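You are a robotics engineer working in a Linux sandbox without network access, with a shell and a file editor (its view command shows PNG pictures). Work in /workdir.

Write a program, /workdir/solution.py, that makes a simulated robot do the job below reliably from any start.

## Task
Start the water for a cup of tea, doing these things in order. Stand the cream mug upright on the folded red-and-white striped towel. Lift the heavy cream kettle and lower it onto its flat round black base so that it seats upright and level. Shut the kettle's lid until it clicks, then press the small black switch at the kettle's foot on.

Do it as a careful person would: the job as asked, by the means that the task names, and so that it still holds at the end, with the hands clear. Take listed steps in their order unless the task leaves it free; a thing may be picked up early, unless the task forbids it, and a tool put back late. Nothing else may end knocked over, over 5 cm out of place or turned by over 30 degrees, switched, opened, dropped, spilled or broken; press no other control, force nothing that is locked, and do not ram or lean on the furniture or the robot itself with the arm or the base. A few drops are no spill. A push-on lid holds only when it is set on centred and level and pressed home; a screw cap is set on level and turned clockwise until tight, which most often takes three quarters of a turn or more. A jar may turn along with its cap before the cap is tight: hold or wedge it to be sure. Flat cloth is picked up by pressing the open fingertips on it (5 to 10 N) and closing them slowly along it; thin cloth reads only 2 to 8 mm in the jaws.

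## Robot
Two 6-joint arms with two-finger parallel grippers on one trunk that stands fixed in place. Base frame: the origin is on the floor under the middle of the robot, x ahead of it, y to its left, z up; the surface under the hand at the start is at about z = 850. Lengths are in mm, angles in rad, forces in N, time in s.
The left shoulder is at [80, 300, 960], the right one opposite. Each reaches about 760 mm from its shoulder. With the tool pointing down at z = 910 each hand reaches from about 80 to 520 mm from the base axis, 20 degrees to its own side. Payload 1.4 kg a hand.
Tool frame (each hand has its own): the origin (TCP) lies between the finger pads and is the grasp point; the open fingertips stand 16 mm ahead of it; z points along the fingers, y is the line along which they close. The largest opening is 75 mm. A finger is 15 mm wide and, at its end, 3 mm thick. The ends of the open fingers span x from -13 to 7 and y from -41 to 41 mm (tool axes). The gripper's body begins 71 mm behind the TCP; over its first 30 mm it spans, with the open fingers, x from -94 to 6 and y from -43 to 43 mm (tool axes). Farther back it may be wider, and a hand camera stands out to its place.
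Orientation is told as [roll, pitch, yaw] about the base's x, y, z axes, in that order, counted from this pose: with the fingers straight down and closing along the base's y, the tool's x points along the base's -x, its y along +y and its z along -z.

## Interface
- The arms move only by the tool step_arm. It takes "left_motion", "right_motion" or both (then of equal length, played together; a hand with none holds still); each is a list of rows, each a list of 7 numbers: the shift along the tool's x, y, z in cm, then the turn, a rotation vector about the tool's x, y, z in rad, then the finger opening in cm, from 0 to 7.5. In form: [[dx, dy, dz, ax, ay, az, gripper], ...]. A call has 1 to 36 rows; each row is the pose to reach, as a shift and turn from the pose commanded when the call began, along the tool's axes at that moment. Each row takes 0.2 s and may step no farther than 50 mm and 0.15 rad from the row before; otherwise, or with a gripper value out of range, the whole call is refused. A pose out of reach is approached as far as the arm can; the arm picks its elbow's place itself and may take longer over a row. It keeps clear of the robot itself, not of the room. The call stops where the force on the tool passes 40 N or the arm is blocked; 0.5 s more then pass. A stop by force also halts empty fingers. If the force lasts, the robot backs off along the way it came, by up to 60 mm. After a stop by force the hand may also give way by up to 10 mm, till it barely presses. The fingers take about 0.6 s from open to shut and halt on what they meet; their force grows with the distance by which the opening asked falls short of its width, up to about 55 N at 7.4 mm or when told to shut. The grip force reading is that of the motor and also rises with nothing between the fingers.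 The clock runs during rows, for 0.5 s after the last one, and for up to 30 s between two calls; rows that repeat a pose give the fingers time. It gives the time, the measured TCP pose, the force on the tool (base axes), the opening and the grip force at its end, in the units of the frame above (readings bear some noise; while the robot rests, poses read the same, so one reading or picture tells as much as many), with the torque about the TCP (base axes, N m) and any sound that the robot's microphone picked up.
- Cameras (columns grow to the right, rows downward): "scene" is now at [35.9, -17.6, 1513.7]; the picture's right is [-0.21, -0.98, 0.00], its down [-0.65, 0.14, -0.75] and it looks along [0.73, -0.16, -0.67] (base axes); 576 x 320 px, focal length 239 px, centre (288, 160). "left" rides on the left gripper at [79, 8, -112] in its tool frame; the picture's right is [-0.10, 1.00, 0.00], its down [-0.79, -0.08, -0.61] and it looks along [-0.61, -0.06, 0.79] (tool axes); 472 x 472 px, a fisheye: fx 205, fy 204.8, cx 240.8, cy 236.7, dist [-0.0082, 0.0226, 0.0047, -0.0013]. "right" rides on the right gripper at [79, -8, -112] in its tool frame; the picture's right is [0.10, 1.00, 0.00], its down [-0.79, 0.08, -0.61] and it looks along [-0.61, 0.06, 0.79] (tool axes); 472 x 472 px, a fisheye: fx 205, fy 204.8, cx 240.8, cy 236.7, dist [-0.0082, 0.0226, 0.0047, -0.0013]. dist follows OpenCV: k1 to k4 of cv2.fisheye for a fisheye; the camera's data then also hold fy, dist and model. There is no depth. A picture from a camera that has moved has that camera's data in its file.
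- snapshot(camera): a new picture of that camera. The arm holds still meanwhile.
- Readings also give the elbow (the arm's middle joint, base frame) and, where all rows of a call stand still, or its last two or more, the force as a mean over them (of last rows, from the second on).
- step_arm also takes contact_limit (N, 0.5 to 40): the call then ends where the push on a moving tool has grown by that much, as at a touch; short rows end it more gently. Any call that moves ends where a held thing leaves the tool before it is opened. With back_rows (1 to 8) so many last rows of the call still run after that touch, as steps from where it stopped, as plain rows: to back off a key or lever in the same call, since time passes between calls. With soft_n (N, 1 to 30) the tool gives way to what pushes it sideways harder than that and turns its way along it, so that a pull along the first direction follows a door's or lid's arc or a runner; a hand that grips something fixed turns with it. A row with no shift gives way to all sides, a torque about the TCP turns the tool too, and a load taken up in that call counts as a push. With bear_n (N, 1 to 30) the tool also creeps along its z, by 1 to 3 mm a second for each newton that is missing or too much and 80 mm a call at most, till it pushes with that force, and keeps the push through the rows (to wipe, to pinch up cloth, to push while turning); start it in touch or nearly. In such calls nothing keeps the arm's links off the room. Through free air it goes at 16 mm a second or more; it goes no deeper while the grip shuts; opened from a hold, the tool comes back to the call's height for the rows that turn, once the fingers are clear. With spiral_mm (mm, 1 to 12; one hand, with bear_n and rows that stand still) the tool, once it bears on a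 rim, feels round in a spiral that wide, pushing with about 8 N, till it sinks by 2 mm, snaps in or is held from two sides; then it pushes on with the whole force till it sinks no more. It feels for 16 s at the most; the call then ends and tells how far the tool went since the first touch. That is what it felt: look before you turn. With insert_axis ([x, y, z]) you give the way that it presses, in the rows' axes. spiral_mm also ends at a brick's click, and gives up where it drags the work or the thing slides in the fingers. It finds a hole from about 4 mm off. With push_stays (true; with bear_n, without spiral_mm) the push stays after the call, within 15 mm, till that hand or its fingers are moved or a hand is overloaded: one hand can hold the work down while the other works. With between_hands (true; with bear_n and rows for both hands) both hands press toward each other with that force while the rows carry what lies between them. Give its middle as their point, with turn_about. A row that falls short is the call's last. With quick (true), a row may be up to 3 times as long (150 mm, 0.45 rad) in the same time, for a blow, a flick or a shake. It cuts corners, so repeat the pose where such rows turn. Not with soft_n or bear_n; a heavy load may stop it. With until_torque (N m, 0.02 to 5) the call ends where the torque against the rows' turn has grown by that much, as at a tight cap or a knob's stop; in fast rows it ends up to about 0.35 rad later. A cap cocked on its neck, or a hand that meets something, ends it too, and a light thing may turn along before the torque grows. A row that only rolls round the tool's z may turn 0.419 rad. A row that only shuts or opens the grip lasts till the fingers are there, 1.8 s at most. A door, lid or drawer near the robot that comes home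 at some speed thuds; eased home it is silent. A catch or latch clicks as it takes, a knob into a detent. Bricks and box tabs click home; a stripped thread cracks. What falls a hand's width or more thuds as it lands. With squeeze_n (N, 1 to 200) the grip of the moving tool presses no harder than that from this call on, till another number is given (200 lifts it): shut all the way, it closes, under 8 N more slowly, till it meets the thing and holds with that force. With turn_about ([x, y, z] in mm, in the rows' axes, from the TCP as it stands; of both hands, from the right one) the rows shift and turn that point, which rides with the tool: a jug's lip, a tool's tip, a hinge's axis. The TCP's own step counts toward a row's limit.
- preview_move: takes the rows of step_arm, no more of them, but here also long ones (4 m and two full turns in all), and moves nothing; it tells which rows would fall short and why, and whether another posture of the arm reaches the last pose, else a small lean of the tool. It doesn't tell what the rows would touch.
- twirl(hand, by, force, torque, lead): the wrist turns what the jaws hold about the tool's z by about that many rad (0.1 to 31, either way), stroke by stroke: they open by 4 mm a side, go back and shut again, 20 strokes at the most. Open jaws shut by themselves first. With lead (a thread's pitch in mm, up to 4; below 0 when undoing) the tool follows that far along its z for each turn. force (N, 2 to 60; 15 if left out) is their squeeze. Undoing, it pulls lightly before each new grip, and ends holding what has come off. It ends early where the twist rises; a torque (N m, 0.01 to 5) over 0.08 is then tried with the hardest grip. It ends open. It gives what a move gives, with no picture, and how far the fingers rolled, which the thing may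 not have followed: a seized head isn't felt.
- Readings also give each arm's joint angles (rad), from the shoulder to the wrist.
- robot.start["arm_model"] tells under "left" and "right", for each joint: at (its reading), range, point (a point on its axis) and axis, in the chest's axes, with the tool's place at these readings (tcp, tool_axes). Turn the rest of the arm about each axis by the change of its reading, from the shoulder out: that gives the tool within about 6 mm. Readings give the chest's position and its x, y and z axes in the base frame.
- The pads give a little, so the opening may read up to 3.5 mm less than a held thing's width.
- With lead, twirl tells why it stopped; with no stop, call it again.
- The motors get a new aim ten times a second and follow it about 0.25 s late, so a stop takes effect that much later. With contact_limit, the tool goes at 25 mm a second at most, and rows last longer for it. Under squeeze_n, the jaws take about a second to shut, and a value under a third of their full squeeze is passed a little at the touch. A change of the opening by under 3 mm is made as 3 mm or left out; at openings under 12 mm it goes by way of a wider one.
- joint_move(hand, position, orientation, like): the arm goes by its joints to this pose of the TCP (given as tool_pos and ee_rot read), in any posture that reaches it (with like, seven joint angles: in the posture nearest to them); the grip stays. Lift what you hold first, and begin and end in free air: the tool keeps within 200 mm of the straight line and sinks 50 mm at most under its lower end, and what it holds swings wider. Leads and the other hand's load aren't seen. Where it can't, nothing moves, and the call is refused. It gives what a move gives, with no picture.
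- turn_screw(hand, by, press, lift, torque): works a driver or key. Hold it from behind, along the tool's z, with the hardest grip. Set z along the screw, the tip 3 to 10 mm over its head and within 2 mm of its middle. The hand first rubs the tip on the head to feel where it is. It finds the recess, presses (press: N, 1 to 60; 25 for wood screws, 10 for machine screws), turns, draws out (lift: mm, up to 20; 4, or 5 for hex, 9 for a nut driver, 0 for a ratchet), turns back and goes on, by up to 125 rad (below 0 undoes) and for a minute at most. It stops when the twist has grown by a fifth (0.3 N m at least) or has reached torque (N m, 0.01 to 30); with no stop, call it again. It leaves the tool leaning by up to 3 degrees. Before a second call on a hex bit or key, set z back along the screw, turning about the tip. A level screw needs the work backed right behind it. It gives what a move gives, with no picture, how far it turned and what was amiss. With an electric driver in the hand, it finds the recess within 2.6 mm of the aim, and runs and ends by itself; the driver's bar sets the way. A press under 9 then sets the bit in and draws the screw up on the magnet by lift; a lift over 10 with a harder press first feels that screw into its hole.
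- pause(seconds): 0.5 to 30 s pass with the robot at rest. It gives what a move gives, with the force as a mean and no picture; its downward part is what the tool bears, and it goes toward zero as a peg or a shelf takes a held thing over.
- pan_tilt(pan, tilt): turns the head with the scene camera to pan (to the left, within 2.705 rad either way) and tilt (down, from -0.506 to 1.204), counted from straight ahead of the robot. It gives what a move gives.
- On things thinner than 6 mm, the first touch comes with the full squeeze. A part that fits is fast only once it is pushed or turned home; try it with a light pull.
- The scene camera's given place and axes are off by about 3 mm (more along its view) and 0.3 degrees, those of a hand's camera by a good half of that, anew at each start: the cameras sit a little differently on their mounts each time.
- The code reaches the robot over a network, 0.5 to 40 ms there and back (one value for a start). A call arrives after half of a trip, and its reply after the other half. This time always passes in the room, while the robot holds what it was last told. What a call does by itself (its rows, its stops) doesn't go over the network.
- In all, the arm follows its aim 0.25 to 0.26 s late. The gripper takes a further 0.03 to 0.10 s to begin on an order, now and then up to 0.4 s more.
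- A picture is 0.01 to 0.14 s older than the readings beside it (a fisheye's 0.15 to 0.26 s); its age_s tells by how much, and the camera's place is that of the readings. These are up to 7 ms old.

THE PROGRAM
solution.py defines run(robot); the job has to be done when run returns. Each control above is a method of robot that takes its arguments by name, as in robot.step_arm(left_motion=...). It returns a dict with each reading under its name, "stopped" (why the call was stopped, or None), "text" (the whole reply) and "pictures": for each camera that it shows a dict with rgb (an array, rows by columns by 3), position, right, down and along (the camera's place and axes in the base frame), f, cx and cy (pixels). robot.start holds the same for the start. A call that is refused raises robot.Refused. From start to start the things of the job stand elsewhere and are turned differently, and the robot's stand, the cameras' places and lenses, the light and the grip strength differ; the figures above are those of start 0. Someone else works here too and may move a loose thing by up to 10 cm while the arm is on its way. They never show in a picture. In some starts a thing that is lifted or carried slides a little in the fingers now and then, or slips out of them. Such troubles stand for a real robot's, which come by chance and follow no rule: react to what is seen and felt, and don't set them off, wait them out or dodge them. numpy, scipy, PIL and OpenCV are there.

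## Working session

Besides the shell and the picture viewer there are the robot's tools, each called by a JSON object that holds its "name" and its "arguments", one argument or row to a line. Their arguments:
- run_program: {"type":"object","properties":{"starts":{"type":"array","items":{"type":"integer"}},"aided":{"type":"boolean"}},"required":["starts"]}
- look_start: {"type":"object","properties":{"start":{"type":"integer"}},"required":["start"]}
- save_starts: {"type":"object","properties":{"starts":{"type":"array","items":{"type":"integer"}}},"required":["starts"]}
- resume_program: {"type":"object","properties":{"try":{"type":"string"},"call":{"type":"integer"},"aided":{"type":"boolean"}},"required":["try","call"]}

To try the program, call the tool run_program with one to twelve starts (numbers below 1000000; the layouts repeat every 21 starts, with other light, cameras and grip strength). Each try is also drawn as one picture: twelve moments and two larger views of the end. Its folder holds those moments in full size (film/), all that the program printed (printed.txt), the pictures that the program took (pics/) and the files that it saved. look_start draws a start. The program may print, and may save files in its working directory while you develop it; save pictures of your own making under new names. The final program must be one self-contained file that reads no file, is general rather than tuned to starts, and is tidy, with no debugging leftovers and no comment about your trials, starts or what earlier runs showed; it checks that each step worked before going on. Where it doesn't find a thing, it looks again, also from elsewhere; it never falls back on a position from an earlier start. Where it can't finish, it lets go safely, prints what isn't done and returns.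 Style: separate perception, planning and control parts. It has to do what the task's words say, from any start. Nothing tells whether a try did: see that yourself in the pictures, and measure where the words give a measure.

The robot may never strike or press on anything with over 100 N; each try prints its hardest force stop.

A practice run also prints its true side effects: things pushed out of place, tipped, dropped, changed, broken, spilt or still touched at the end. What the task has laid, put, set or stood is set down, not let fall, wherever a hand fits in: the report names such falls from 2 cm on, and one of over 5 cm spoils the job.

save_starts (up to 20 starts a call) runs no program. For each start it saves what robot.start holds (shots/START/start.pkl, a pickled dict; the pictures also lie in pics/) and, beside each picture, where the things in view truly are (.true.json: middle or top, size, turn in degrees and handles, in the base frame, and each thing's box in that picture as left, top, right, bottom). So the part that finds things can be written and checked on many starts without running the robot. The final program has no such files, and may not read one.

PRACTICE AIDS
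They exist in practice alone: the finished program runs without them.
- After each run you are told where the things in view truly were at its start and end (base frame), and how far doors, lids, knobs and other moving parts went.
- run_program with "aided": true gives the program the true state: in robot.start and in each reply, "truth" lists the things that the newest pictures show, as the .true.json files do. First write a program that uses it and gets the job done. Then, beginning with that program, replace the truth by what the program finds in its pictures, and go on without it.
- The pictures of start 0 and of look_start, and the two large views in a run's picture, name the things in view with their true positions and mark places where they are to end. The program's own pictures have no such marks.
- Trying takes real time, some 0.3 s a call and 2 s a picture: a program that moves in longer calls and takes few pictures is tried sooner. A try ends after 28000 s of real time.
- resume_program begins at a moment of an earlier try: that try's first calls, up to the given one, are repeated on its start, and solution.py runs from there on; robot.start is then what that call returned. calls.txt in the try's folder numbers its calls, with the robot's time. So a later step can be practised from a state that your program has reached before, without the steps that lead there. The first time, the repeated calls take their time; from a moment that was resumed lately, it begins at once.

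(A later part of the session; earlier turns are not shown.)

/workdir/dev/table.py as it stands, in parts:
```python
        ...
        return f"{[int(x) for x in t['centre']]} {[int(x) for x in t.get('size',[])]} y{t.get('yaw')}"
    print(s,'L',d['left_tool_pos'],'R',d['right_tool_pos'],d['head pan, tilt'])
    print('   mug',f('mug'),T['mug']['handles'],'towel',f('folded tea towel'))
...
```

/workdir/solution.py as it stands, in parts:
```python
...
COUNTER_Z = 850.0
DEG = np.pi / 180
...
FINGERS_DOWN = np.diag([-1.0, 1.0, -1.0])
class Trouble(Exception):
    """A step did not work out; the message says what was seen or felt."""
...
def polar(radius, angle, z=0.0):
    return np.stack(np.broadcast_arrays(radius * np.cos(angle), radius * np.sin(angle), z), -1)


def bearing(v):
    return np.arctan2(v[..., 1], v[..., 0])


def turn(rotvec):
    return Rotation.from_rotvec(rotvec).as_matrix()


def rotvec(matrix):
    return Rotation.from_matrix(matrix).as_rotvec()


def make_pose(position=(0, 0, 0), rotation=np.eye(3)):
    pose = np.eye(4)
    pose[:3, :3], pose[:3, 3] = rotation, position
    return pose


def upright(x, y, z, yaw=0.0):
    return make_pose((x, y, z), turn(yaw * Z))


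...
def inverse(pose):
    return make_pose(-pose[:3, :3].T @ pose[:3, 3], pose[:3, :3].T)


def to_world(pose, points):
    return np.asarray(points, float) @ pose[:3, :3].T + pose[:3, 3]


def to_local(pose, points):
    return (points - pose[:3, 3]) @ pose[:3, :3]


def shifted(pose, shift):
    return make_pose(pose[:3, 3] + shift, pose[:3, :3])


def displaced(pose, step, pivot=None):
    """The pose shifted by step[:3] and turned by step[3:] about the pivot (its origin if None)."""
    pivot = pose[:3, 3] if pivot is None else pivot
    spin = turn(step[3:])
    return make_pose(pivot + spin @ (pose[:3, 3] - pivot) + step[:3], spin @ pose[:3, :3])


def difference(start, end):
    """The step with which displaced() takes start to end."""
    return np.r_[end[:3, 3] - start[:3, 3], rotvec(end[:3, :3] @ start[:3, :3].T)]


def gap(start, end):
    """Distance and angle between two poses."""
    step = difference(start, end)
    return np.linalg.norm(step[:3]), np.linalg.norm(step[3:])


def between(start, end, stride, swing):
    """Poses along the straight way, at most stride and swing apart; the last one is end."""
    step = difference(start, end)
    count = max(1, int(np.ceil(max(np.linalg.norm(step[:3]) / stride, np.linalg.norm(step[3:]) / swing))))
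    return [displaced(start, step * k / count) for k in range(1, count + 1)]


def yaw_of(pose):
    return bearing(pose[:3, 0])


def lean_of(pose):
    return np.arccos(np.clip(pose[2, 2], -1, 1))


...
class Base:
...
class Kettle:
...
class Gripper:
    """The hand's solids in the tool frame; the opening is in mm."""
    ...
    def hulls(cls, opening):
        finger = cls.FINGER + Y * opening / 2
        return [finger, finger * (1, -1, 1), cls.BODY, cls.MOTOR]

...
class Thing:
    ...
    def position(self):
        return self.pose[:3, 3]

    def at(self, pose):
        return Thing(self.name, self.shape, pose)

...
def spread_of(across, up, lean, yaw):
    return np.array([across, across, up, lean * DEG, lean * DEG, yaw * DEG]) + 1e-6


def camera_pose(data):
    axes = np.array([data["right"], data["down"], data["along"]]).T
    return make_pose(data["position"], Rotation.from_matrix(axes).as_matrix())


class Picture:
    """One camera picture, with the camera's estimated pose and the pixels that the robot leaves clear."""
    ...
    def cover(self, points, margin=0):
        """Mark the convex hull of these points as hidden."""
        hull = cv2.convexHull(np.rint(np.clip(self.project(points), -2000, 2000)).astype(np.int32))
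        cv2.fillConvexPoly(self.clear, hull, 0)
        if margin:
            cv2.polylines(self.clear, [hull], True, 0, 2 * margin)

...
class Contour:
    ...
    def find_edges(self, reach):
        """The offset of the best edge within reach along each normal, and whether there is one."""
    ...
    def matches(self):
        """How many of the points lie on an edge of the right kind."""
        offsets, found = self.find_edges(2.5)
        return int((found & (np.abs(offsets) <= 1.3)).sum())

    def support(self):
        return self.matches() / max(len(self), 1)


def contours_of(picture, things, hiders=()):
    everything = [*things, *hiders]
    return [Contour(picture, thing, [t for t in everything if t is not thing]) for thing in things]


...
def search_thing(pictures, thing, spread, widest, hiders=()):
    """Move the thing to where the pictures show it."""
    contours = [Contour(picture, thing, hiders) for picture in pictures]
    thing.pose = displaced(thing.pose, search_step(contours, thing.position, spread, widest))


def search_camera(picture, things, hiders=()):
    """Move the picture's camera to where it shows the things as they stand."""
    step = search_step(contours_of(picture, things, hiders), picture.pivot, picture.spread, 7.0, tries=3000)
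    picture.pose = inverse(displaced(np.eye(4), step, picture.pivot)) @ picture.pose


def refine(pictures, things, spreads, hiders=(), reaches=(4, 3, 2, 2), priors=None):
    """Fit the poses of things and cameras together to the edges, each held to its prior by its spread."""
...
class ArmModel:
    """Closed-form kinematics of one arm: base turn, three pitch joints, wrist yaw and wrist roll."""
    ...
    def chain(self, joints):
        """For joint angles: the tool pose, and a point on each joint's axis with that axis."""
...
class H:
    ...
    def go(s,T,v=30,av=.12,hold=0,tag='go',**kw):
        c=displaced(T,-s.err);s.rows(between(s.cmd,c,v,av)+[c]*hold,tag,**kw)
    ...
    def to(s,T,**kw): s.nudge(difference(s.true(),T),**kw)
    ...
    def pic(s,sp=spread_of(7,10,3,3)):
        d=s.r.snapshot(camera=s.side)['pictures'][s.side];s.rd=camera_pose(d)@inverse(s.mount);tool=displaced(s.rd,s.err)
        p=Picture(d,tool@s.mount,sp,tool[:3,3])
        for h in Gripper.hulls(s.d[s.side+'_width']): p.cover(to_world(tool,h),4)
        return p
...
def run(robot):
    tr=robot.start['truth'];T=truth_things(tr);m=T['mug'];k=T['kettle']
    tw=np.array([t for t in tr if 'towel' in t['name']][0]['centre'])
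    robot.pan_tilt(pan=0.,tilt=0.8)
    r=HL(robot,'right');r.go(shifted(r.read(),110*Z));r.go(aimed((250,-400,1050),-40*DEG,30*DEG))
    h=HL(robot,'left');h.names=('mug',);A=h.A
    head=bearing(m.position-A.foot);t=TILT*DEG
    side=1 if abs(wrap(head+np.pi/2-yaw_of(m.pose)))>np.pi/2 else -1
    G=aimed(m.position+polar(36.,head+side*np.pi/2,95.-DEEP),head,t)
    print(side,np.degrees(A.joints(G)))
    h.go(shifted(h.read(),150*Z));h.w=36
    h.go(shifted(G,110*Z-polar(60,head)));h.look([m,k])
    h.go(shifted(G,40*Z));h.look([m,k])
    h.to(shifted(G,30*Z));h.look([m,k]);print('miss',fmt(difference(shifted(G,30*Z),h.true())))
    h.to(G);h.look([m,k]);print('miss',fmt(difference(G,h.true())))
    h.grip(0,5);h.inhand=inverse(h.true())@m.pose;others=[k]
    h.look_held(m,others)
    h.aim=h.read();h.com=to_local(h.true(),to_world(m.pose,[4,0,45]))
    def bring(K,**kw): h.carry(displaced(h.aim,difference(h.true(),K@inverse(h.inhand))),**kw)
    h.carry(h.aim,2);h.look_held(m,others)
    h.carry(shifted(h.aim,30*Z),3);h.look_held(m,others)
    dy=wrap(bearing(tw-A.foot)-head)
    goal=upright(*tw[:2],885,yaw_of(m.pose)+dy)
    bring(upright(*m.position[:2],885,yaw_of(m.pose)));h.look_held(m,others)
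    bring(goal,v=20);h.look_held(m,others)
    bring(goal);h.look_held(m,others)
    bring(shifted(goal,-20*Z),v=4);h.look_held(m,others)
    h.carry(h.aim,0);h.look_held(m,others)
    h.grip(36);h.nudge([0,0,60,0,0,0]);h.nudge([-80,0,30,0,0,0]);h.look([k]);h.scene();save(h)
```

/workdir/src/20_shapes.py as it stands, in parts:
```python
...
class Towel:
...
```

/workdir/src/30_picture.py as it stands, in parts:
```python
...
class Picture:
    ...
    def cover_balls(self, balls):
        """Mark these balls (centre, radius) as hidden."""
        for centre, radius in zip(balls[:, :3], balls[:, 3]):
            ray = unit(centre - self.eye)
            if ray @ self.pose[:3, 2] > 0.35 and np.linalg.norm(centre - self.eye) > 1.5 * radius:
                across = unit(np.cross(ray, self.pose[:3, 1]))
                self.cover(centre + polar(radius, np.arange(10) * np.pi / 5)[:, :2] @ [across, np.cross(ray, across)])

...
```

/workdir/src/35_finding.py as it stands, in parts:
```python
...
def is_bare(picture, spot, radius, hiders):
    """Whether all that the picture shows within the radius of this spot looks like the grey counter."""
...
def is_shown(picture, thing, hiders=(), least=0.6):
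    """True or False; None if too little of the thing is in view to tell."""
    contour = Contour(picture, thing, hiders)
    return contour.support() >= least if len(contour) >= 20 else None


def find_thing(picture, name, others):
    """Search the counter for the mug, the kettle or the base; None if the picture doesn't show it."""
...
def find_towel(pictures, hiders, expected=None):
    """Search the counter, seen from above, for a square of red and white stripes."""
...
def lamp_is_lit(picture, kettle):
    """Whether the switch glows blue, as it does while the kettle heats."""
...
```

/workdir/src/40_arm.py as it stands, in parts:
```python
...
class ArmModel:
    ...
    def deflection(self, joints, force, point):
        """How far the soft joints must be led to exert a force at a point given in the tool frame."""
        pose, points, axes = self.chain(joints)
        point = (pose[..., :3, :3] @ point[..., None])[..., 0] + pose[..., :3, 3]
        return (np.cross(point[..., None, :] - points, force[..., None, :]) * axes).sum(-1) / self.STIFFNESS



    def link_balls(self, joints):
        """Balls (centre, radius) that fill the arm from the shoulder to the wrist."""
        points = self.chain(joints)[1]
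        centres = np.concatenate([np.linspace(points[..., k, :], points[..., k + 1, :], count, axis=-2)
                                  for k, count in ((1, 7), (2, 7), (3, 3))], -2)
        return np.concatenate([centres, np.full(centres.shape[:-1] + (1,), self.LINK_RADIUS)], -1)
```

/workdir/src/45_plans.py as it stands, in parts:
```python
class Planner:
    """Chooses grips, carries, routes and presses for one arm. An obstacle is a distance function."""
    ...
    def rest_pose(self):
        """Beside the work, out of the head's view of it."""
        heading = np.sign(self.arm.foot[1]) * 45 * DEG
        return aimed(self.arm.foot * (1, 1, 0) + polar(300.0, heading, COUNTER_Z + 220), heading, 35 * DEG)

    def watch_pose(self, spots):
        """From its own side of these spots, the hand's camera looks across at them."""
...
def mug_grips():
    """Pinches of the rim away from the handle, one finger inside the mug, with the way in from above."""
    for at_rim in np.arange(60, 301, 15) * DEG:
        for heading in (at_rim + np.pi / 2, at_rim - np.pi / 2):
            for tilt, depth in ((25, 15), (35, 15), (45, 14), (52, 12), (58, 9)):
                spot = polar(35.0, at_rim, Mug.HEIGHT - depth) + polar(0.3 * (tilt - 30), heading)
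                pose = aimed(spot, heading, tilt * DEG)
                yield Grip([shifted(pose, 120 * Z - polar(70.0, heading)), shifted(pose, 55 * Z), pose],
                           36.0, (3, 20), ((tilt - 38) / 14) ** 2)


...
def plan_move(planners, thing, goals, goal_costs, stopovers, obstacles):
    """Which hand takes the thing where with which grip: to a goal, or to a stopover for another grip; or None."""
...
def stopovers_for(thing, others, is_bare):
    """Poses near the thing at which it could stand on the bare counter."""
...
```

```bash
cd /workdir && sed -i 's/shifted(pose, 120 \* Z - polar(70.0, heading)), shifted(pose, 55 \* Z), pose\]/shifted(pose, 120 * Z - polar(80.0, heading)),\n                            shifted(pose, 50 * Z - polar(18.0, heading)), pose]/' src/45_plans.py && python3 dev/t_plan.py 14 10 | cut -c1-120
cat > src/50_control.py <<'E'
# ======================================================================== control

class Link:
    """The robot's calls, with the newest readings and the sounds heard since they were last asked for."""

    def __init__(self, robot):
        self.robot, self.readings, self.sounds = robot, dict(robot.start), []

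    def call(self, name, **arguments):
        try:
            reply = getattr(self.robot, name)(**arguments)
        except self.robot.Refused as refusal:
            raise Trouble(f"the robot refused a call: {refusal}") from refusal
        self.readings.update(reply)
        self.sounds.append(str(reply.get("heard", "")))
        return reply

    def heard(self, sound):
        """Whether there was this sound since the last such question."""
        sounds, self.sounds = self.sounds, []
        return any(sound in text for text in sounds)

    def snapshot(self, camera):
        return self.call("snapshot", camera=camera)["pictures"][camera]


class Hand:
    """Moves one soft arm: leads its joints by their friction and their load, and corrects for what the camera saw."""
    FRICTION = np.array([0.15, 0.7, 0.7, 0.6, 0.25, 0.25]) * DEG

    def __init__(self, link, side):
        self.link, self.side = link, side
        self.arm = ArmModel(link.readings, side)
        self.mount = inverse(self.read_pose) @ camera_pose(link.readings["pictures"][side])
        self.opening = self.width
        self.error = np.zeros(6)  # from the read pose to the true one, in axes that turn with the arm
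        self.point = np.zeros(3)  # where the force acts, in the tool frame
        self.start_afresh()

    def start_afresh(self):
        """Take the arm as unloaded and as resting where it is told to."""
        self.command = self.read_pose
        self.aimed_joints = self.arm.joints(self.command)
        self.force, self.direction = np.zeros(3), np.zeros(6)
        self.bias, self.friction = np.zeros(6), self.FRICTION

    @property
    def width(self):
        return self.link.readings[f"{self.side}_width"]

    @property
    def read_pose(self):
        spin = Rotation.from_euler("xyz", self.link.readings[f"{self.side}_ee_rot"]).as_matrix()
        return make_pose(self.link.readings[f"{self.side}_tool_pos"], spin @ FINGERS_DOWN)

    @property
    def pose(self):
        return self.with_error(self.read_pose, 1)

    @property
    def aim(self):
        return self.with_error(self.arm.chain(self.aimed_joints)[0], 1)

    def arm_axes(self, pose):
        return turn(bearing(pose[:3, 3] - self.arm.foot) * Z)

    def with_error(self, pose, sign):
        return displaced(pose, sign * (self.error.reshape(2, 3) @ self.arm_axes(pose).T).ravel())

    def is_truly_at(self, pose):
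        self.error = (difference(self.read_pose, pose).reshape(2, 3) @ self.arm_axes(pose)).ravel()

    def balls(self):
        return np.r_[Gripper.balls(self.pose, self.width), self.arm.link_balls(self.arm.joints(self.read_pose))]

    def obstacle(self):
        balls = self.balls()
        return lambda points: (np.linalg.norm(points[..., None, :] - balls[::3, :3], axis=-1) - balls[::3, 3]).min(-1) - 15

    def follow(self, poses, stride=25.0, force=None):
        """Move through the poses, easing in and out, while the force that the hand exerts changes to the given one."""
        force = self.force if force is None else force
        path = [self.aim]
        for pose in poses:
            path += between(path[-1], pose, 15, 0.06)
        lengths = [max(distance, 250 * angle) + 1e-3 for distance, angle in map(gap, path, path[1:])]
        joints = self.arm.joints([self.with_error(pose, -1) for pose in path])
        count = 2 + int(max(sum(lengths) / stride, np.linalg.norm(force - self.force)))
        while True:
            share = np.sin(np.linspace(0, np.pi / 2, count + 1)[1:]) ** 2
            aims = np.stack([np.interp(share * sum(lengths), np.cumsum([0, *lengths]), j) for j in joints.T], -1)
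            commands, direction = self.commands_for(aims, self.force + share[:, None] * (force - self.force))
            if max(max(d / 46, a / 0.14) for d, a in map(gap, commands, commands[1:])) < 1 or count > 400:
                break
            count += 1 + count // 4
        self.aimed_joints, self.force, self.direction = aims[-1], force, direction
        self.send(between(self.command, commands[0], 46, 0.14) + list(commands[1:]))

    def commands_for(self, aims, forces):
        """The poses to command so that the joints come to these aims, and the way each joint last went."""
        direction, last, leads = self.direction, self.arm.joints(self.read_pose), []
        for aim in aims:
            moving = np.abs(aim - last) > 0.08 * DEG
            direction, last = np.where(moving, np.sign(aim - last), direction), np.where(moving, aim, last)
            leads.append(direction * self.friction)
        joints = aims + leads + self.bias + self.arm.deflection(aims, forces, self.point)
        return self.arm.chain(np.clip(joints, self.arm.ranges[:, 0] + DEG, self.arm.ranges[:, 1] - DEG))[0], direction

    def send(self, commands):
        for first in range(0, len(commands), 36):
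            steps = [inverse(self.command) @ pose for pose in commands[first:first + 36]]
            rows = [np.r_[step[:3, 3] / 10, rotvec(step[:3, :3]), self.opening / 10].tolist() for step in steps]
            reply = self.link.call("step_arm", **{f"{self.side}_motion": rows})
            self.command = self.command @ steps[-1]
            if reply["stopped"]:
                self.start_afresh()
                raise Trouble(f"the {self.side} arm was stopped: {reply['stopped']}")

    def learn(self):
        """From how far the free arm rests off its aim: learn its load's weight, its friction and its bias."""
        miss = self.aimed_joints - self.arm.joints(self.read_pose)
        if self.force.any():
            sag = self.arm.deflection(self.aimed_joints, Z, self.point)
            extra = np.clip(0.8 * (sag @ miss) / (sag @ sag), -2, 2)
            self.force, miss = self.force + extra * Z, miss - extra * sag
        self.bias = np.clip(self.bias + 0.4 * miss, -1.5 * DEG, 1.5 * DEG)
        self.friction = np.clip(self.friction + 0.4 * miss * self.direction, 0.4 * self.FRICTION, 2 * self.FRICTION)

    def settle(self, pose, tolerance=3.0, stride=10.0):
        """Go to a pose in free air and keep correcting until the readings agree."""
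        for _ in range(4):
            self.follow([pose], stride)
            distance, angle = gap(self.pose, pose)
            if max(distance, 130 * angle) < tolerance:
                return
            self.learn()

    def set_opening(self, opening):
        if opening != self.opening:
            self.opening = opening
            self.send([self.command] * 5)

    def press(self, pose, way, forces):
        """Push with the fingertips at this pose, harder step by step, until something clicks."""
        self.point, clicked = Gripper.TIP, False
        for force in forces:
            self.follow([pose], 5.0, force * way)
            clicked = self.link.heard("click")
            if clicked or (self.pose[:3, 3] - pose[:3, 3]) @ way > 22:
                break
        self.follow([pose], 5.0, np.zeros(3))
        return clicked


E
cat > src/55_view.py <<'E'
class View:
    """What the cameras have shown of the things, kept up to date."""
    HEAD_TILT = 0.75

    def __init__(self, link, hands):
        self.link, self.hands, self.things = link, hands, {}
        self.overview = None  # the head's picture of the last survey

    def __getitem__(self, name):
        return self.things[name]

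    def others(self, *names):
        return [thing for name, thing in self.things.items() if name not in names]

    def outlined(self, *left_out):
        return self.others("towel", *left_out)

    def head_picture(self):
        data = self.link.snapshot("scene")
        picture = Picture(data, camera_pose(data), spread_of(0, 0, 0, 0))
        for hand in self.hands.values():
            picture.cover_balls(hand.balls() + (0, 0, 0, 8))
        return picture

    def hand_picture(self, hand, spread):
        data = self.link.snapshot(hand.side)
        picture = Picture(data, hand.pose @ hand.mount, spread, hand.pose[:3, 3])
        for hull in Gripper.hulls(hand.width):
            picture.cover(to_world(hand.pose, hull), 4)
        for other in self.hands.values():
            if other is not hand:
                picture.cover_balls(other.balls() + (0, 0, 0, 12))
        return picture

    def survey(self, picture):
        """Keep the things that the picture shows in their place or hides, and search it for the rest."""
        for name in SHAPES:
            if name in self.things and is_shown(picture, self[name], self.outlined(name), 0.7) is False:
                del self.things[name]
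        for name in ("base", "towel", "kettle", "mug"):
            if name == "towel":
                found = find_towel([picture], self.outlined(), self.things.get(name))
            else:
                found = None if name in self.things else find_thing(picture, name, self.others(name))
            if found:
                self.things[name] = found

    def align(self, hand, target=None, spread=spread_of(8, 11, 2.5, 2.5)):
        """Tell the hand where it truly is, from how its camera shows the standing things; None if that fails."""
        picture, known = self.hand_picture(hand, spread), self.outlined()
        things = [thing.at(thing.pose) for thing in known]
        priors = [mover.pose for mover in (*things, picture)]
        search_camera(picture, things)
        contours = contours_of(picture, things)
        shown = [k for k, contour in enumerate(contours) if len(contour) >= 12 and contour.support() > 0.35]
        fitted, hiders = [things[k] for k in shown], [t for k, t in enumerate(things) if k not in shown]
        if not fitted:
            return None
        spreads = [spread_of(2.5, 0, 0, 5) if t.name == target else spread_of(2, 0, 0, 2) for t in fitted]
        refine([picture], fitted, spreads, hiders, priors=[*(priors[k] for k in shown), priors[-1]])
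        for thing in things:
            if thing.name == target:
                if not is_shown(picture, thing, [t for t in things if t is not thing], 0.55):
                    return None
                self[target].pose = thing.pose
        hand.is_truly_at(picture.pose @ inverse(hand.mount))
        return picture

    def find_in_hand(self, hand, thing, spread):
        """Fit the held thing to the hand's own picture."""
        picture, prior = self.hand_picture(hand, spread_of(0, 0, 0, 0)), thing.pose
        search_thing([picture], thing, spread, 5.0)
        refine([picture], [thing], [spread], priors=[prior, picture.pose])
        return is_shown(picture, thing, least=0.5)

    def track(self, name, watcher):
        """Fit the kettle and its base to the head's picture and that of the watching hand; tell which are there."""
        pictures = [self.head_picture(), self.hand_picture(watcher, spread_of(1.5, 1.5, 0.25, 0.25))]
        thing, base, mug = self[name], self["base"], self["mug"]
        priors, spread = [mover.pose for mover in (thing, base, *pictures)], spread_of(9, 9, 2.5, 3)
        search_thing(pictures, thing, spread, 4.0, [base, mug])
        refine(pictures, [thing, base], [spread, spread_of(1.5, 0, 0, 0)], [mug], (3, 2, 2), priors)
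        verdicts = [[is_shown(picture, t, self.outlined(t.name), 0.55) for picture in pictures] for t in (thing, base)]
        return pictures[0], any(verdicts[0]) and False not in verdicts[0], verdicts[1][0] is not False


E
cat > src/60_job.py <<'E'
# ======================================================================== the job

class Job:
    TRIES = 6

    def __init__(self, robot):
        self.link = Link(robot)
        self.hands = {side: Hand(self.link, side) for side in ("left", "right")}
        self.planners = {side: Planner(hand.arm) for side, hand in self.hands.items()}
        self.view = View(self.link, self.hands)
        self.held = None
        self.lid_clicked = self.switched_on = False

    def run(self):
        steps = [("the mug stands on the towel", self.mug_is_placed, self.place_mug),
                 ("the kettle sits on its base", self.kettle_is_seated, self.seat_kettle),
                 ("the lid is shut", lambda: self.lid_clicked, self.shut_lid),
                 ("the switch is on", lambda: self.switched_on, self.switch_on)]
        self.recover()
        for k, (aim, is_done, act) in enumerate(steps):
            for attempt in range(self.TRIES + 1):
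                try:
                    self.look_round()
                    if is_done():
                        print(f"Done: {aim}.")
                        break
                    if attempt < self.TRIES:
                        act()
                except Trouble as trouble:
                    print(f"Trouble before {aim}: {trouble}.")
                    self.recover()
            else:
                self.recover()
                print("Not done:", "; ".join(step[0] for step in steps[k:]) + ".")
                return

    # ---- getting about

    def other(self, hand):
        return next(h for h in self.hands.values() if h is not hand)

    def obstacles(self, *left_out):
        return [thing.distance for thing in self.view.others(*left_out)]

    def travel(self, hand, pose, opening=None):
        opening = hand.opening if opening is None else opening
        route = self.planners[hand.side].route(hand.aim, pose, opening, [*self.obstacles(), self.other(hand).obstacle()])
        if route is None:
            raise Trouble(f"the {hand.side} hand has no clear way")
        hand.opening = opening
        hand.follow(route)

    def rest(self):
        for side, hand in self.hands.items():
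            pose = self.planners[side].rest_pose()
            if gap(hand.aim, pose)[0] > 40:
                self.travel(hand, pose)

    def recover(self):
        """Set down what is held, and draw each low hand back along its fingers and up."""
        for hand in self.hands.values():
            for _ in range(2):
                try:
                    self.withdraw(hand)
                    break
                except Trouble as trouble:
                    print(f"Trouble in withdrawing: {trouble}.")

    def withdraw(self, hand):
        if self.held and self.held.hand is hand:
            self.abandon()
        if hand.force.any():
            hand.follow([hand.aim], force=np.zeros(3))
        pose = hand.aim
        if pose[2, 3] < COUNTER_Z + 190 or -pose[2, 2] < 0.7:
            back = shifted(pose, 25 * Z - 70 * pose[:3, 2] * (1, 1, 0.5))
            hand.follow([back, shifted(back, max(0, COUNTER_Z + 170 - back[2, 3]) * Z)], 15.0)

    def look_round(self):
        """Find all four things with the arms out of the way; look from elsewhere for those that are missing."""
        self.rest()
        for pan, tilt in ((0, 0), (0.35, -0.1), (-0.35, 0.1)):
            if np.abs(np.subtract(self.link.readings["head pan, tilt"], (pan, View.HEAD_TILT + tilt))).max() > 0.02:
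                self.link.call("pan_tilt", pan=pan, tilt=View.HEAD_TILT + tilt)
            self.view.overview = self.view.head_picture()
            self.view.survey(self.view.overview)
            if len(self.view.things) == 4:
                return
        for hand in self.hands.values():
            self.travel(hand, self.planners[hand.side].watch_pose([np.array([650.0, 0, COUNTER_Z])]), 75.0)
            picture = self.view.align(hand) or self.view.hand_picture(hand, spread_of(0, 0, 0, 0))
            self.view.survey(picture)
            self.rest()
            if len(self.view.things) == 4:
                return
        raise Trouble("no picture shows the " + " or the ".join({*SUPPORTS, *SUPPORTS.values()} - {*self.view.things}))

    def approach(self, hand, name, stations, opening):
        """Go to each station (given in the thing's frame) in turn, and correct there by the hand's camera."""
        thing = self.view[name]
        self.travel(hand, thing.pose @ stations[0], opening)
        for k, station in enumerate(stations):
            if k:
                hand.settle(thing.pose @ station, 4.0)
            spread = spread_of(4, 4, 1.2, 1.2) if k else spread_of(8, 11, 2.5, 2.5)
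            if not self.view.align(hand, name, spread):
                raise Trouble(f"the {hand.side} hand's camera doesn't show the {name} where it was")

    # ---- moving a thing

    def plan(self, name, goals, goal_costs):
        thing, view = self.view[name], self.view
        stopovers = stopovers_for(thing, view.others(name),
                                  lambda spot, radius: is_bare(view.overview, spot, radius, view.outlined()))
        move = plan_move(self.planners, thing, goals, goal_costs, stopovers, self.obstacles(name))
        if move is None:
            raise Trouble(f"no hand can take the {name} to the {SUPPORTS[name]}")
        return self.hands[move[0]], move[1], move[2]

    def pick_up(self, hand, name, grip):
        thing = self.view[name]
        self.approach(hand, name, grip.stations[:2], grip.opening)
        hand.settle(thing.pose @ grip.stations[1], 4.0)
        hand.settle(thing.pose @ grip.stations[2], 3.5, 6.0)
        if not self.view.align(hand, name, spread_of(2.5, 2.5, 0.6, 0.8)):
            raise Trouble(f"the {name} is not between the fingers")
        if gap(hand.pose, thing.pose @ grip.stations[2])[0] > 4:
            hand.settle(thing.pose @ grip.stations[2], 3.0, 6.0)
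        hand.set_opening(0.0)
        self.held = Held(hand, thing, grip)
        self.check_hold(spread_of(4, 1, 0.5, 5))
        hand.point = to_world(self.held.in_hand, thing.shape.MASS_CENTRE)
        hand.follow([hand.pose], force=0.8 * thing.shape.WEIGHT * Z)
        raised = shifted(upright(*thing.position, yaw_of(thing.pose)), 20 * Z)
        hand.follow([raised @ inverse(self.held.in_hand)], 4.0, thing.shape.WEIGHT * Z)
        hand.learn()
        self.bring(raised, 5.0)

    def check_hold(self, spread=spread_of(3, 3, 2, 2.5)):
        """Check that the thing is still in the fingers, and see how it sits there."""
        held = self.held
        held.thing.pose = held.hand.pose @ held.in_hand
        if not held.grip.widths[0] <= held.hand.width <= held.grip.widths[1]:
            raise Trouble(f"the fingers are {held.hand.width} mm apart, so they don't hold the {held.thing.name}")
        if self.view.find_in_hand(held.hand, held.thing, spread):
            held.in_hand = inverse(held.hand.pose) @ held.thing.pose
        held.thing.pose = held.hand.pose @ held.in_hand

    def bring(self, pose, tolerance):
        held = self.held
        held.hand.settle(pose @ inverse(held.in_hand), tolerance, 5.0)
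        held.thing.pose = held.hand.pose @ held.in_hand

    def carry(self, goal):
        held, view = self.held, self.view
        tall = [*self.obstacles(held.thing.name, "towel", "base"), self.other(held.hand).obstacle()]
        path = self.planners[held.hand.side].carry(held.thing, goal, held.in_hand, tall, [view["towel"], view["base"]])
        if path is None:
            raise Trouble(f"there is no clear way for the {held.thing.name}")
        held.hand.follow(path, 12.0)
        self.bring(path[-1] @ held.in_hand, 5.0)

    def set_down(self, goal):
        """Lower the thing until it bears, and hand its weight over."""
        held = self.held
        pose = shifted(goal, -4 * Z) @ inverse(held.in_hand)
        held.hand.follow([pose], 2.5)
        held.hand.follow([pose], force=np.zeros(3))
        held.thing.pose = goal

    def let_go(self):
        held, self.held = self.held, None
        hand, stations = held.hand, held.grip.stations
        hand.error, hand.bias, hand.friction = held.unloaded
        hand.set_opening(held.grip.opening)
        hand.follow([hand.pose @ inverse(stations[2]) @ stations[1]], 6.0)
        hand.follow([held.thing.pose @ stations[0]], 15.0)

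    def abandon(self):
        """Put the held thing back where it stood, if it is still in the fingers, and let go."""
        held = self.held
        try:
            if held.hand.force.any():
                self.check_hold()
                self.carry(held.home)
                self.set_down(held.home)
        finally:
            held.hand.follow([held.hand.aim], force=np.zeros(3))
            self.let_go()

    # ---- the four steps

    def mug_is_placed(self):
        return self.view["towel"].distance(self.view["mug"].position[None] * (1, 1, 0) + (COUNTER_Z + 8) * Z)[0] < 0 and \
            np.abs(to_local(self.view["towel"].pose, self.view["mug"].position)[:2]).max() < 34

    def place_mug(self):
        view, turns = self.view, np.arange(-90, 91, 15) * DEG
        mug, towel = view["mug"], view["towel"]
        hand, grip, goal = self.plan("mug", [upright(*towel.position[:2], COUNTER_Z + Towel.SEAT, yaw_of(mug.pose) + turned)
                                             for turned in turns], (turns / 1.5) ** 2)
        self.pick_up(hand, "mug", grip)
        for _ in range(3):
            self.check_hold()
            self.carry(goal)
            if goal[2, 3] == COUNTER_Z:
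                break
            pictures = [view.head_picture(), view.hand_picture(hand, spread_of(0, 0, 0, 0))]
            found = find_towel(pictures, view.outlined(), view["towel"])
            if found is None:
                raise Trouble("the towel is not seen under the mug")
            if np.linalg.norm(found.position - view["towel"].position) < 25:
                break
            view.things["towel"], goal = found, upright(*found.position[:2], goal[2, 3], yaw_of(goal))
        self.check_hold()
        self.bring(shifted(goal, 14 * Z), 4.0)
        self.set_down(goal)
        self.let_go()

    def kettle_is_seated(self):
        kettle, base = self.view["kettle"], self.view["base"]
        return np.linalg.norm(kettle.position - base.position - Base.SEAT * Z) < 7.5

    def ease_of_working(self, kettle):
        """The cost of shutting the lid and pressing the switch, each with the better hand."""
        return sum(self.best_plan(plan, kettle)[0] for plan in (Planner.lid_push, Planner.switch_press))

    def best_plan(self, plan, kettle):
        plans = [(*found, self.hands[side]) for side, planner in self.planners.items()
                 if (found := plan(planner, kettle, self.obstacles("kettle")))]
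        return min(plans, key=lambda found: found[0], default=(np.inf, None, None))

    def watch(self, hand):
        """Set this hand's camera to look at the kettle and the base from the side."""
        spots = [self.view[name].position for name in ("kettle", "base")]
        self.travel(hand, self.planners[hand.side].watch_pose(spots), 75.0)
        if not self.view.align(hand, "kettle"):
            raise Trouble(f"the {hand.side} hand's camera doesn't show the kettle where it was")

    def track_kettle(self):
        """See where the held kettle truly is, and whether the base is still there."""
        held, view = self.held, self.view
        self.check_hold()
        picture, kettle_seen, base_seen = view.track("kettle", self.other(held.hand))
        if not kettle_seen:
            raise Trouble("the pictures don't show the kettle in the hand")
        held.hand.is_truly_at(held.thing.pose @ inverse(held.in_hand))
        if not base_seen:
            base = find_thing(picture, "base", view.others("base"))
            if base is None:
                raise Trouble("the base is no longer seen")
            view.things["base"] = base

    def seat_kettle(self):
        view, kettle = self.view, self.view["kettle"]

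        def seat(yaw):
            return upright(*view["base"].position + Base.SEAT * Z, yaw)

        goals = [seat(yaw) for yaw in np.arange(-255, -44, 15) * DEG]
        hand, grip, goal = self.plan("kettle", goals, [self.ease_of_working(kettle.at(goal)) / 2 for goal in goals])
        self.watch(self.other(hand))
        self.pick_up(hand, "kettle", grip)
        self.track_kettle()
        if goal[2, 3] == COUNTER_Z:
            self.carry(goal)
            self.track_kettle()
        else:
            for _ in range(8):
                goal = seat(yaw_of(goal))
                distance, angle = gap(kettle.pose, shifted(goal, 15 * Z))
                if distance > 30:
                    self.carry(goal)
                elif np.hypot(*(kettle.position - goal[:3, 3])[:2]) > 2.5 or lean_of(kettle.pose) > 1.3 * DEG or distance > 6:
                    self.bring(shifted(goal, 15 * Z), 1.8)
                else:
                    break
                self.track_kettle()
        self.set_down(goal)
        self.let_go()
        view.track("kettle", self.other(hand))
        kettle.pose = upright(*kettle.position[:2], goal[2, 3], yaw_of(kettle.pose))

    def shut_lid(self):
        kettle = self.view["kettle"]
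        _, path, hand = self.best_plan(Planner.lid_push, kettle)
        if hand is None:
            raise Trouble("no hand reaches the lid")
        path = inverse(kettle.pose) @ path
        self.approach(hand, "kettle", path[:1], 0.0)
        hand.settle(kettle.pose @ path[1], 4.0)
        self.link.heard("click")
        hand.follow(kettle.pose @ path[2:-2], 8.0)
        hand.settle(shifted(kettle.pose @ path[-2], 14 * Z), 3.0)
        kettle.shape.lid = 0.0
        self.lid_clicked = self.link.heard("click") or hand.press(kettle.pose @ path[-2], -Z, np.arange(2.0, 33, 2.5))
        hand.follow([kettle.pose @ path[-1]], 10.0)
        self.withdraw(hand)
        if not self.lid_clicked:
            raise Trouble("the lid did not click")

    def switch_on(self):
        kettle = self.view["kettle"]
        _, path, hand = self.best_plan(Planner.switch_press, kettle)
        if hand is None:
            raise Trouble("no hand reaches the switch")
        path = inverse(kettle.pose) @ path
        self.approach(hand, "kettle", path[:3], 0.0)
        hand.settle(kettle.pose @ path[2], 2.0)
        self.link.heard("click")
        clicked = hand.press(kettle.pose @ path[3], -Z, np.r_[np.arange(1.0, 10), np.arange(10, 27, 2)])
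        hand.follow(kettle.pose @ path[[1, 0]], 10.0)
        kettle.shape.switch = Kettle.SWITCH_TRAVEL * clicked
        picture = self.view.align(hand, "kettle", spread_of(4, 4, 1.2, 1.2))
        self.switched_on = bool(picture) and lamp_is_lit(picture, kettle)
        if not self.switched_on:
            raise Trouble("the switch's lamp is not lit")


class Held:
    """A thing in a hand: how it sits there, where it came from, and how the hand was set before."""

    def __init__(self, hand, thing, grip):
        self.hand, self.thing, self.grip, self.home = hand, thing, grip, thing.pose
        self.in_hand = inverse(hand.pose) @ thing.pose
        self.unloaded = hand.error, hand.bias, hand.friction


def run(robot):
    Job(robot).run()
E
cat > dev/spy.py <<'E'


# ---------------- development logging
import sys,time,traceback
np.set_printoptions(suppress=True,precision=1,linewidth=200)
_LOG=open('trace.txt','w');_T={};_N=[0]
def _f(step): return f"{step[:3].round(1)}{np.degrees(step[3:]).round(1)}"
def _p(*a): _LOG.write(' '.join(map(str,a))+'\n');_LOG.flush()
_print=print
def print(*a): _print(*a);_p('##',*a)
def _who():
    return '>'.join([f.name for f in traceback.extract_stack()[:-2] if f.name[0] not in '_<' and f.name not in('run','call','send','snapshot','main')][-4:])
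def _tr():
    o=[]
    for n in('mug','kettle'):
        t=_T.get(n)
        if t: c=np.array(t['centre'])-polar(19. if n=='mug' else 31.5,t['yaw']*DEG);o.append(f"{n[0]}({c[0]:.0f},{c[1]:.0f},{t['foot_top_z'][0]:.0f} y{t['yaw']:.0f} t{t['tilt']})")
    for n in('kettle base','folded tea towel'):
        if n in _T:o.append(f"{n.split()[-1][0]}({_T[n]['centre'][0]:.0f},{_T[n]['centre'][1]:.0f})")
    for n in('kettle lid','kettle switch'):
        if n in _T:o.append(f"{_T[n]['now']:.0f}")
    return ' '.join(o)
_call=Link.call
def _spy(self,name,**a):
    r=_call(self,name,**a);_N[0]+=1
    for t in r.get('truth',[]):
        if 'centre' in t:_T[t['name']]=t
    if name=='step_arm':
        side=list(a)[0].split('_')[0];h=_J.hands[side]
        odd=[l for l in r['text'].split('\n') if not l.startswith(('left_','right_','chest','head pan','time_s','left joints','right joints','truth'))]
        _p(f"{_N[0]} {r['time_s']:.0f}s {side[0]}{len(a[side+'_motion'])} {_who()} p={h.pose[:3,3].round()} off={_f(difference(h.aim,h.pose))} F={h.force[2]:.1f} w={h.width}",*odd,_tr())
    return r
Link.call=_spy
def _pose(t): return f"{t.name}({t.position[0]:.0f},{t.position[1]:.0f},{t.position[2]:.0f} y{yaw_of(t.pose)/DEG:.0f} t{lean_of(t.pose)/DEG:.1f})"
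def _wrap(cls,name,after):
    old=getattr(cls,name)
    def _w(self,*a,**k):
        r=old(self,*a,**k);after(self,r,*a,**k);return r
    setattr(cls,name,_w)
_PICS=[];_pi=Picture.__init__
def _pinit(self,*a,**k): _pi(self,*a,**k);_PICS.append(self);self.n=_N[0];del _PICS[:-3]
Picture.__init__=_pinit
def _sup(p,T): return ' '.join(f"{t.name[0]}{c.matches()}/{len(c)}" for t,c in zip(T,contours_of(p,T)) if len(c))
def _draw(pic,things):
    im=(255*(pic.rgb[:,:,::-1]/255)**.7);im[pic.clear==0]*=(1,.75,.75);im=np.ascontiguousarray(im.astype(np.uint8))
    for c in contours_of(pic,things):
        if len(c):
            o,f=c.find_edges(2.5)
            for q,k in zip(c.pixels,f&(abs(o)<=1.3)):
                x,y=np.rint(q).astype(int);im[max(y,0):y+2,max(x,0):x+2]=(0,255,0) if k else (255,0,255)
    cv2.imwrite(f'fit{pic.n:03d}.jpg',im)
    return _sup(pic,things)
_wrap(View,'survey',lambda v,r,p:_p(_N[0],'  survey',*map(_pose,v.things.values()),_draw(p,v.outlined()),'|',_tr()))
_wrap(View,'align',lambda v,r,h,*a,**k:_p(_N[0],'  align',h.side,bool(r),'err',_f(h.error),_pose(v[a[0]]) if a else '',_draw(_PICS[-1],v.outlined()),'|',_tr()))
_wrap(View,'find_in_hand',lambda v,r,h,t,s:_p(_N[0],'  inhand',r,_pose(t),'slide',_f(difference(h.pose@_J.held.in_hand,t.pose)),_draw(_PICS[-1],[t]),'|',_tr()))
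_wrap(View,'track',lambda v,r,n,w:_p(_N[0],'  track',r[1:],_pose(v[n]),_pose(v['base']),_draw(_PICS[-2],v.outlined()),';',_draw(_PICS[-1],v.outlined()),'|',_tr()))
_wrap(Job,'plan',lambda j,r,n,*a:_p('  plan',n,r[0].side,'tilt',round(np.degrees(np.arccos(-r[1].stations[2][2,2]))),'phi',round(bearing(-r[1].stations[2][:3,2])/DEG),'goal',r[2][:3,3].round(),round(yaw_of(r[2])/DEG)))
def run(robot):
    global _J
    _J=Job(robot);t=time.process_time()
    try:_J.run()
    finally:_print(f'cpu {time.process_time()-t:.0f}s')
E
cat > mk.sh <<'E'
#!/bin/sh
cd /workdir; if [ "$1" = final ]; then cat src/*.py > solution.py; else cat src/*.py dev/spy.py > solution.py; fi; python3 -m py_compile solution.py
E
chmod +x mk.sh; ./mk.sh; python3 --version
```

```text
14 Mr h18 t45 el96 wy8 [ 546. -147.] Ml h-42 t58 el50 wy4 |Kr phi30 h33 t70 el100 wy2 > y165 h15 t70 el108 wy9 |L 3.3 h4
10 Mr h23 t45 el90 wy6 [574. -89.] Ml h-52 t52 el50 wy-11 |Kr phi-15 h4 t70 el68 wy-29 > y-135 h30 t70 el69 wy29 |L 6.1 
Python 3.13.15
```

{"name": "run_program", "arguments": {
  "starts": [4],
  "aided": true
}}

```text
start 4: the program ran to its end; ended at 399 s after 203 calls; force stops 1, the hardest at 40 N; side effects: none; picture: runs/013_start4/film.png
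truly, at the start (base frame, mm): mug middle [453.0, 159.0, 897.0], turned 81.0 degrees; folded tea towel middle [518.0, 453.0, 858.0], turned -75.0 degrees; kettle middle [647.0, 175.0, 948.0], turned -83.0 degrees; kettle base top [664.0, -83.0, 867.0], turned 104.0 degrees; kettle lid middle [650.0, 153.0, 1106.0], turned to 81.9 degrees (shut 0.0, open 82.0); kettle switch middle [554.0, 139.0, 872.0], turned to -0.0 degrees (shut 0.0, open 14.0); tasting counter fifth bay top drawer middle [538.0, 294.0, 706.0], slid to -0.0 (shut 0.0, open 336.0); wooden spoon middle [560.0, -438.0, 858.0], turned -83.0 degrees; kettle base middle [664.0, -83.0, 861.0], turned 14.0 degrees; tasting bowl middle [424.0, 683.0, 878.0], turned 7.0 degrees; tasting counter fifth bay middle drawer middle [531.0, 293.0, 501.0], slid to 0.0 (shut 0.0, open 336.0); tasting counter sixth door middle [475.0, -311.0, 461.0], turned to 0.0 degrees (shut 0.0, open 92.0)
truly, at the end (base frame, mm): mug middle [517.0, 457.0, 914.0], turned 115.0 degrees; folded tea towel middle [518.0, 453.0, 858.0], turned -75.0 degrees; kettle middle [633.0, 129.0, 948.0], turned -74.0 degrees; kettle base top [664.0, -83.0, 867.0], turned 104.0 degrees; kettle lid middle [640.0, 108.0, 1106.0], turned to 81.9 degrees (shut 0.0, open 82.0); kettle switch middle [547.0, 80.0, 872.0], turned to 0.0 degrees (shut 0.0, open 14.0); tasting bowl middle [424.0, 683.0, 878.0], turned 7.0 degrees; wooden spoon middle [560.0, -438.0, 858.0], turned -83.0 degrees
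truly, parts that move: kettle lid turns from 0 (shut) to 82 (open) degrees: 81.9 at the start, 81.8 to 82 on the way, 81.9 at the end; kettle switch turns from 0 (shut) to 14 (open) degrees: -0 at the start, -0 to -0 on the way, 0 at the end; tasting counter fifth bay top drawer slides from 0 (shut) to 336 (open) mm: -0 at the start, -0 to -0 on the way, -0 at the end; tasting counter fifth bay middle drawer slides from 0 (shut) to 336 (open) mm: 0 at the start, 0 to 0 on the way, 0 at the end; tasting counter sixth door turns from 0 (shut) to 92 (open) degrees: 0 at the start, 0 to 0 on the way, 0 at the end; rice cooker heat dial turns from 210 (shut) to 0 (open) degrees: 210 at the start, 210 to 210 on the way, 210 at the end; blender speed dial turns from 0 (shut) to 120 (open) degrees: 0 at the start, 0 to 0 on the way, 0 at the end
Done: the mug stands on the towel.
Trouble before the kettle sits on its base: the right arm was stopped: stopped in row 6 (right hand): the force on the tool passed its limit at 40 N (the readings are from after the stop); the commanded pose is now the measured one.
Trouble before the kettle sits on its base: the right arm was stopped: stopped in row 7 (right hand): the arm was blocked; the commanded pose is now the measured one.
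Trouble before the kettle sits on its base: the right arm was stopped: stopped in row 6 (right hand): the arm was blocked; the commanded pose is now the measured one.
Trouble before the kettle sits on its base: the right arm was stopped: stopped in row 7 (right hand): the arm was blocked; the commanded pose is now the measured one.
Trouble before the kettle sits on its base: the right arm was stopped: stopped in row 7 (right hand): the arm was blocked; the commanded pose is now the measured one.
Trouble before the kettle sits on its base: the right arm was stopped: stopped in row 7 (right hand): the arm was blocked; the commanded pose is now the measured one.
Not done: the kettle sits on its base; the lid is shut; the switch is on.
cpu 49s
```

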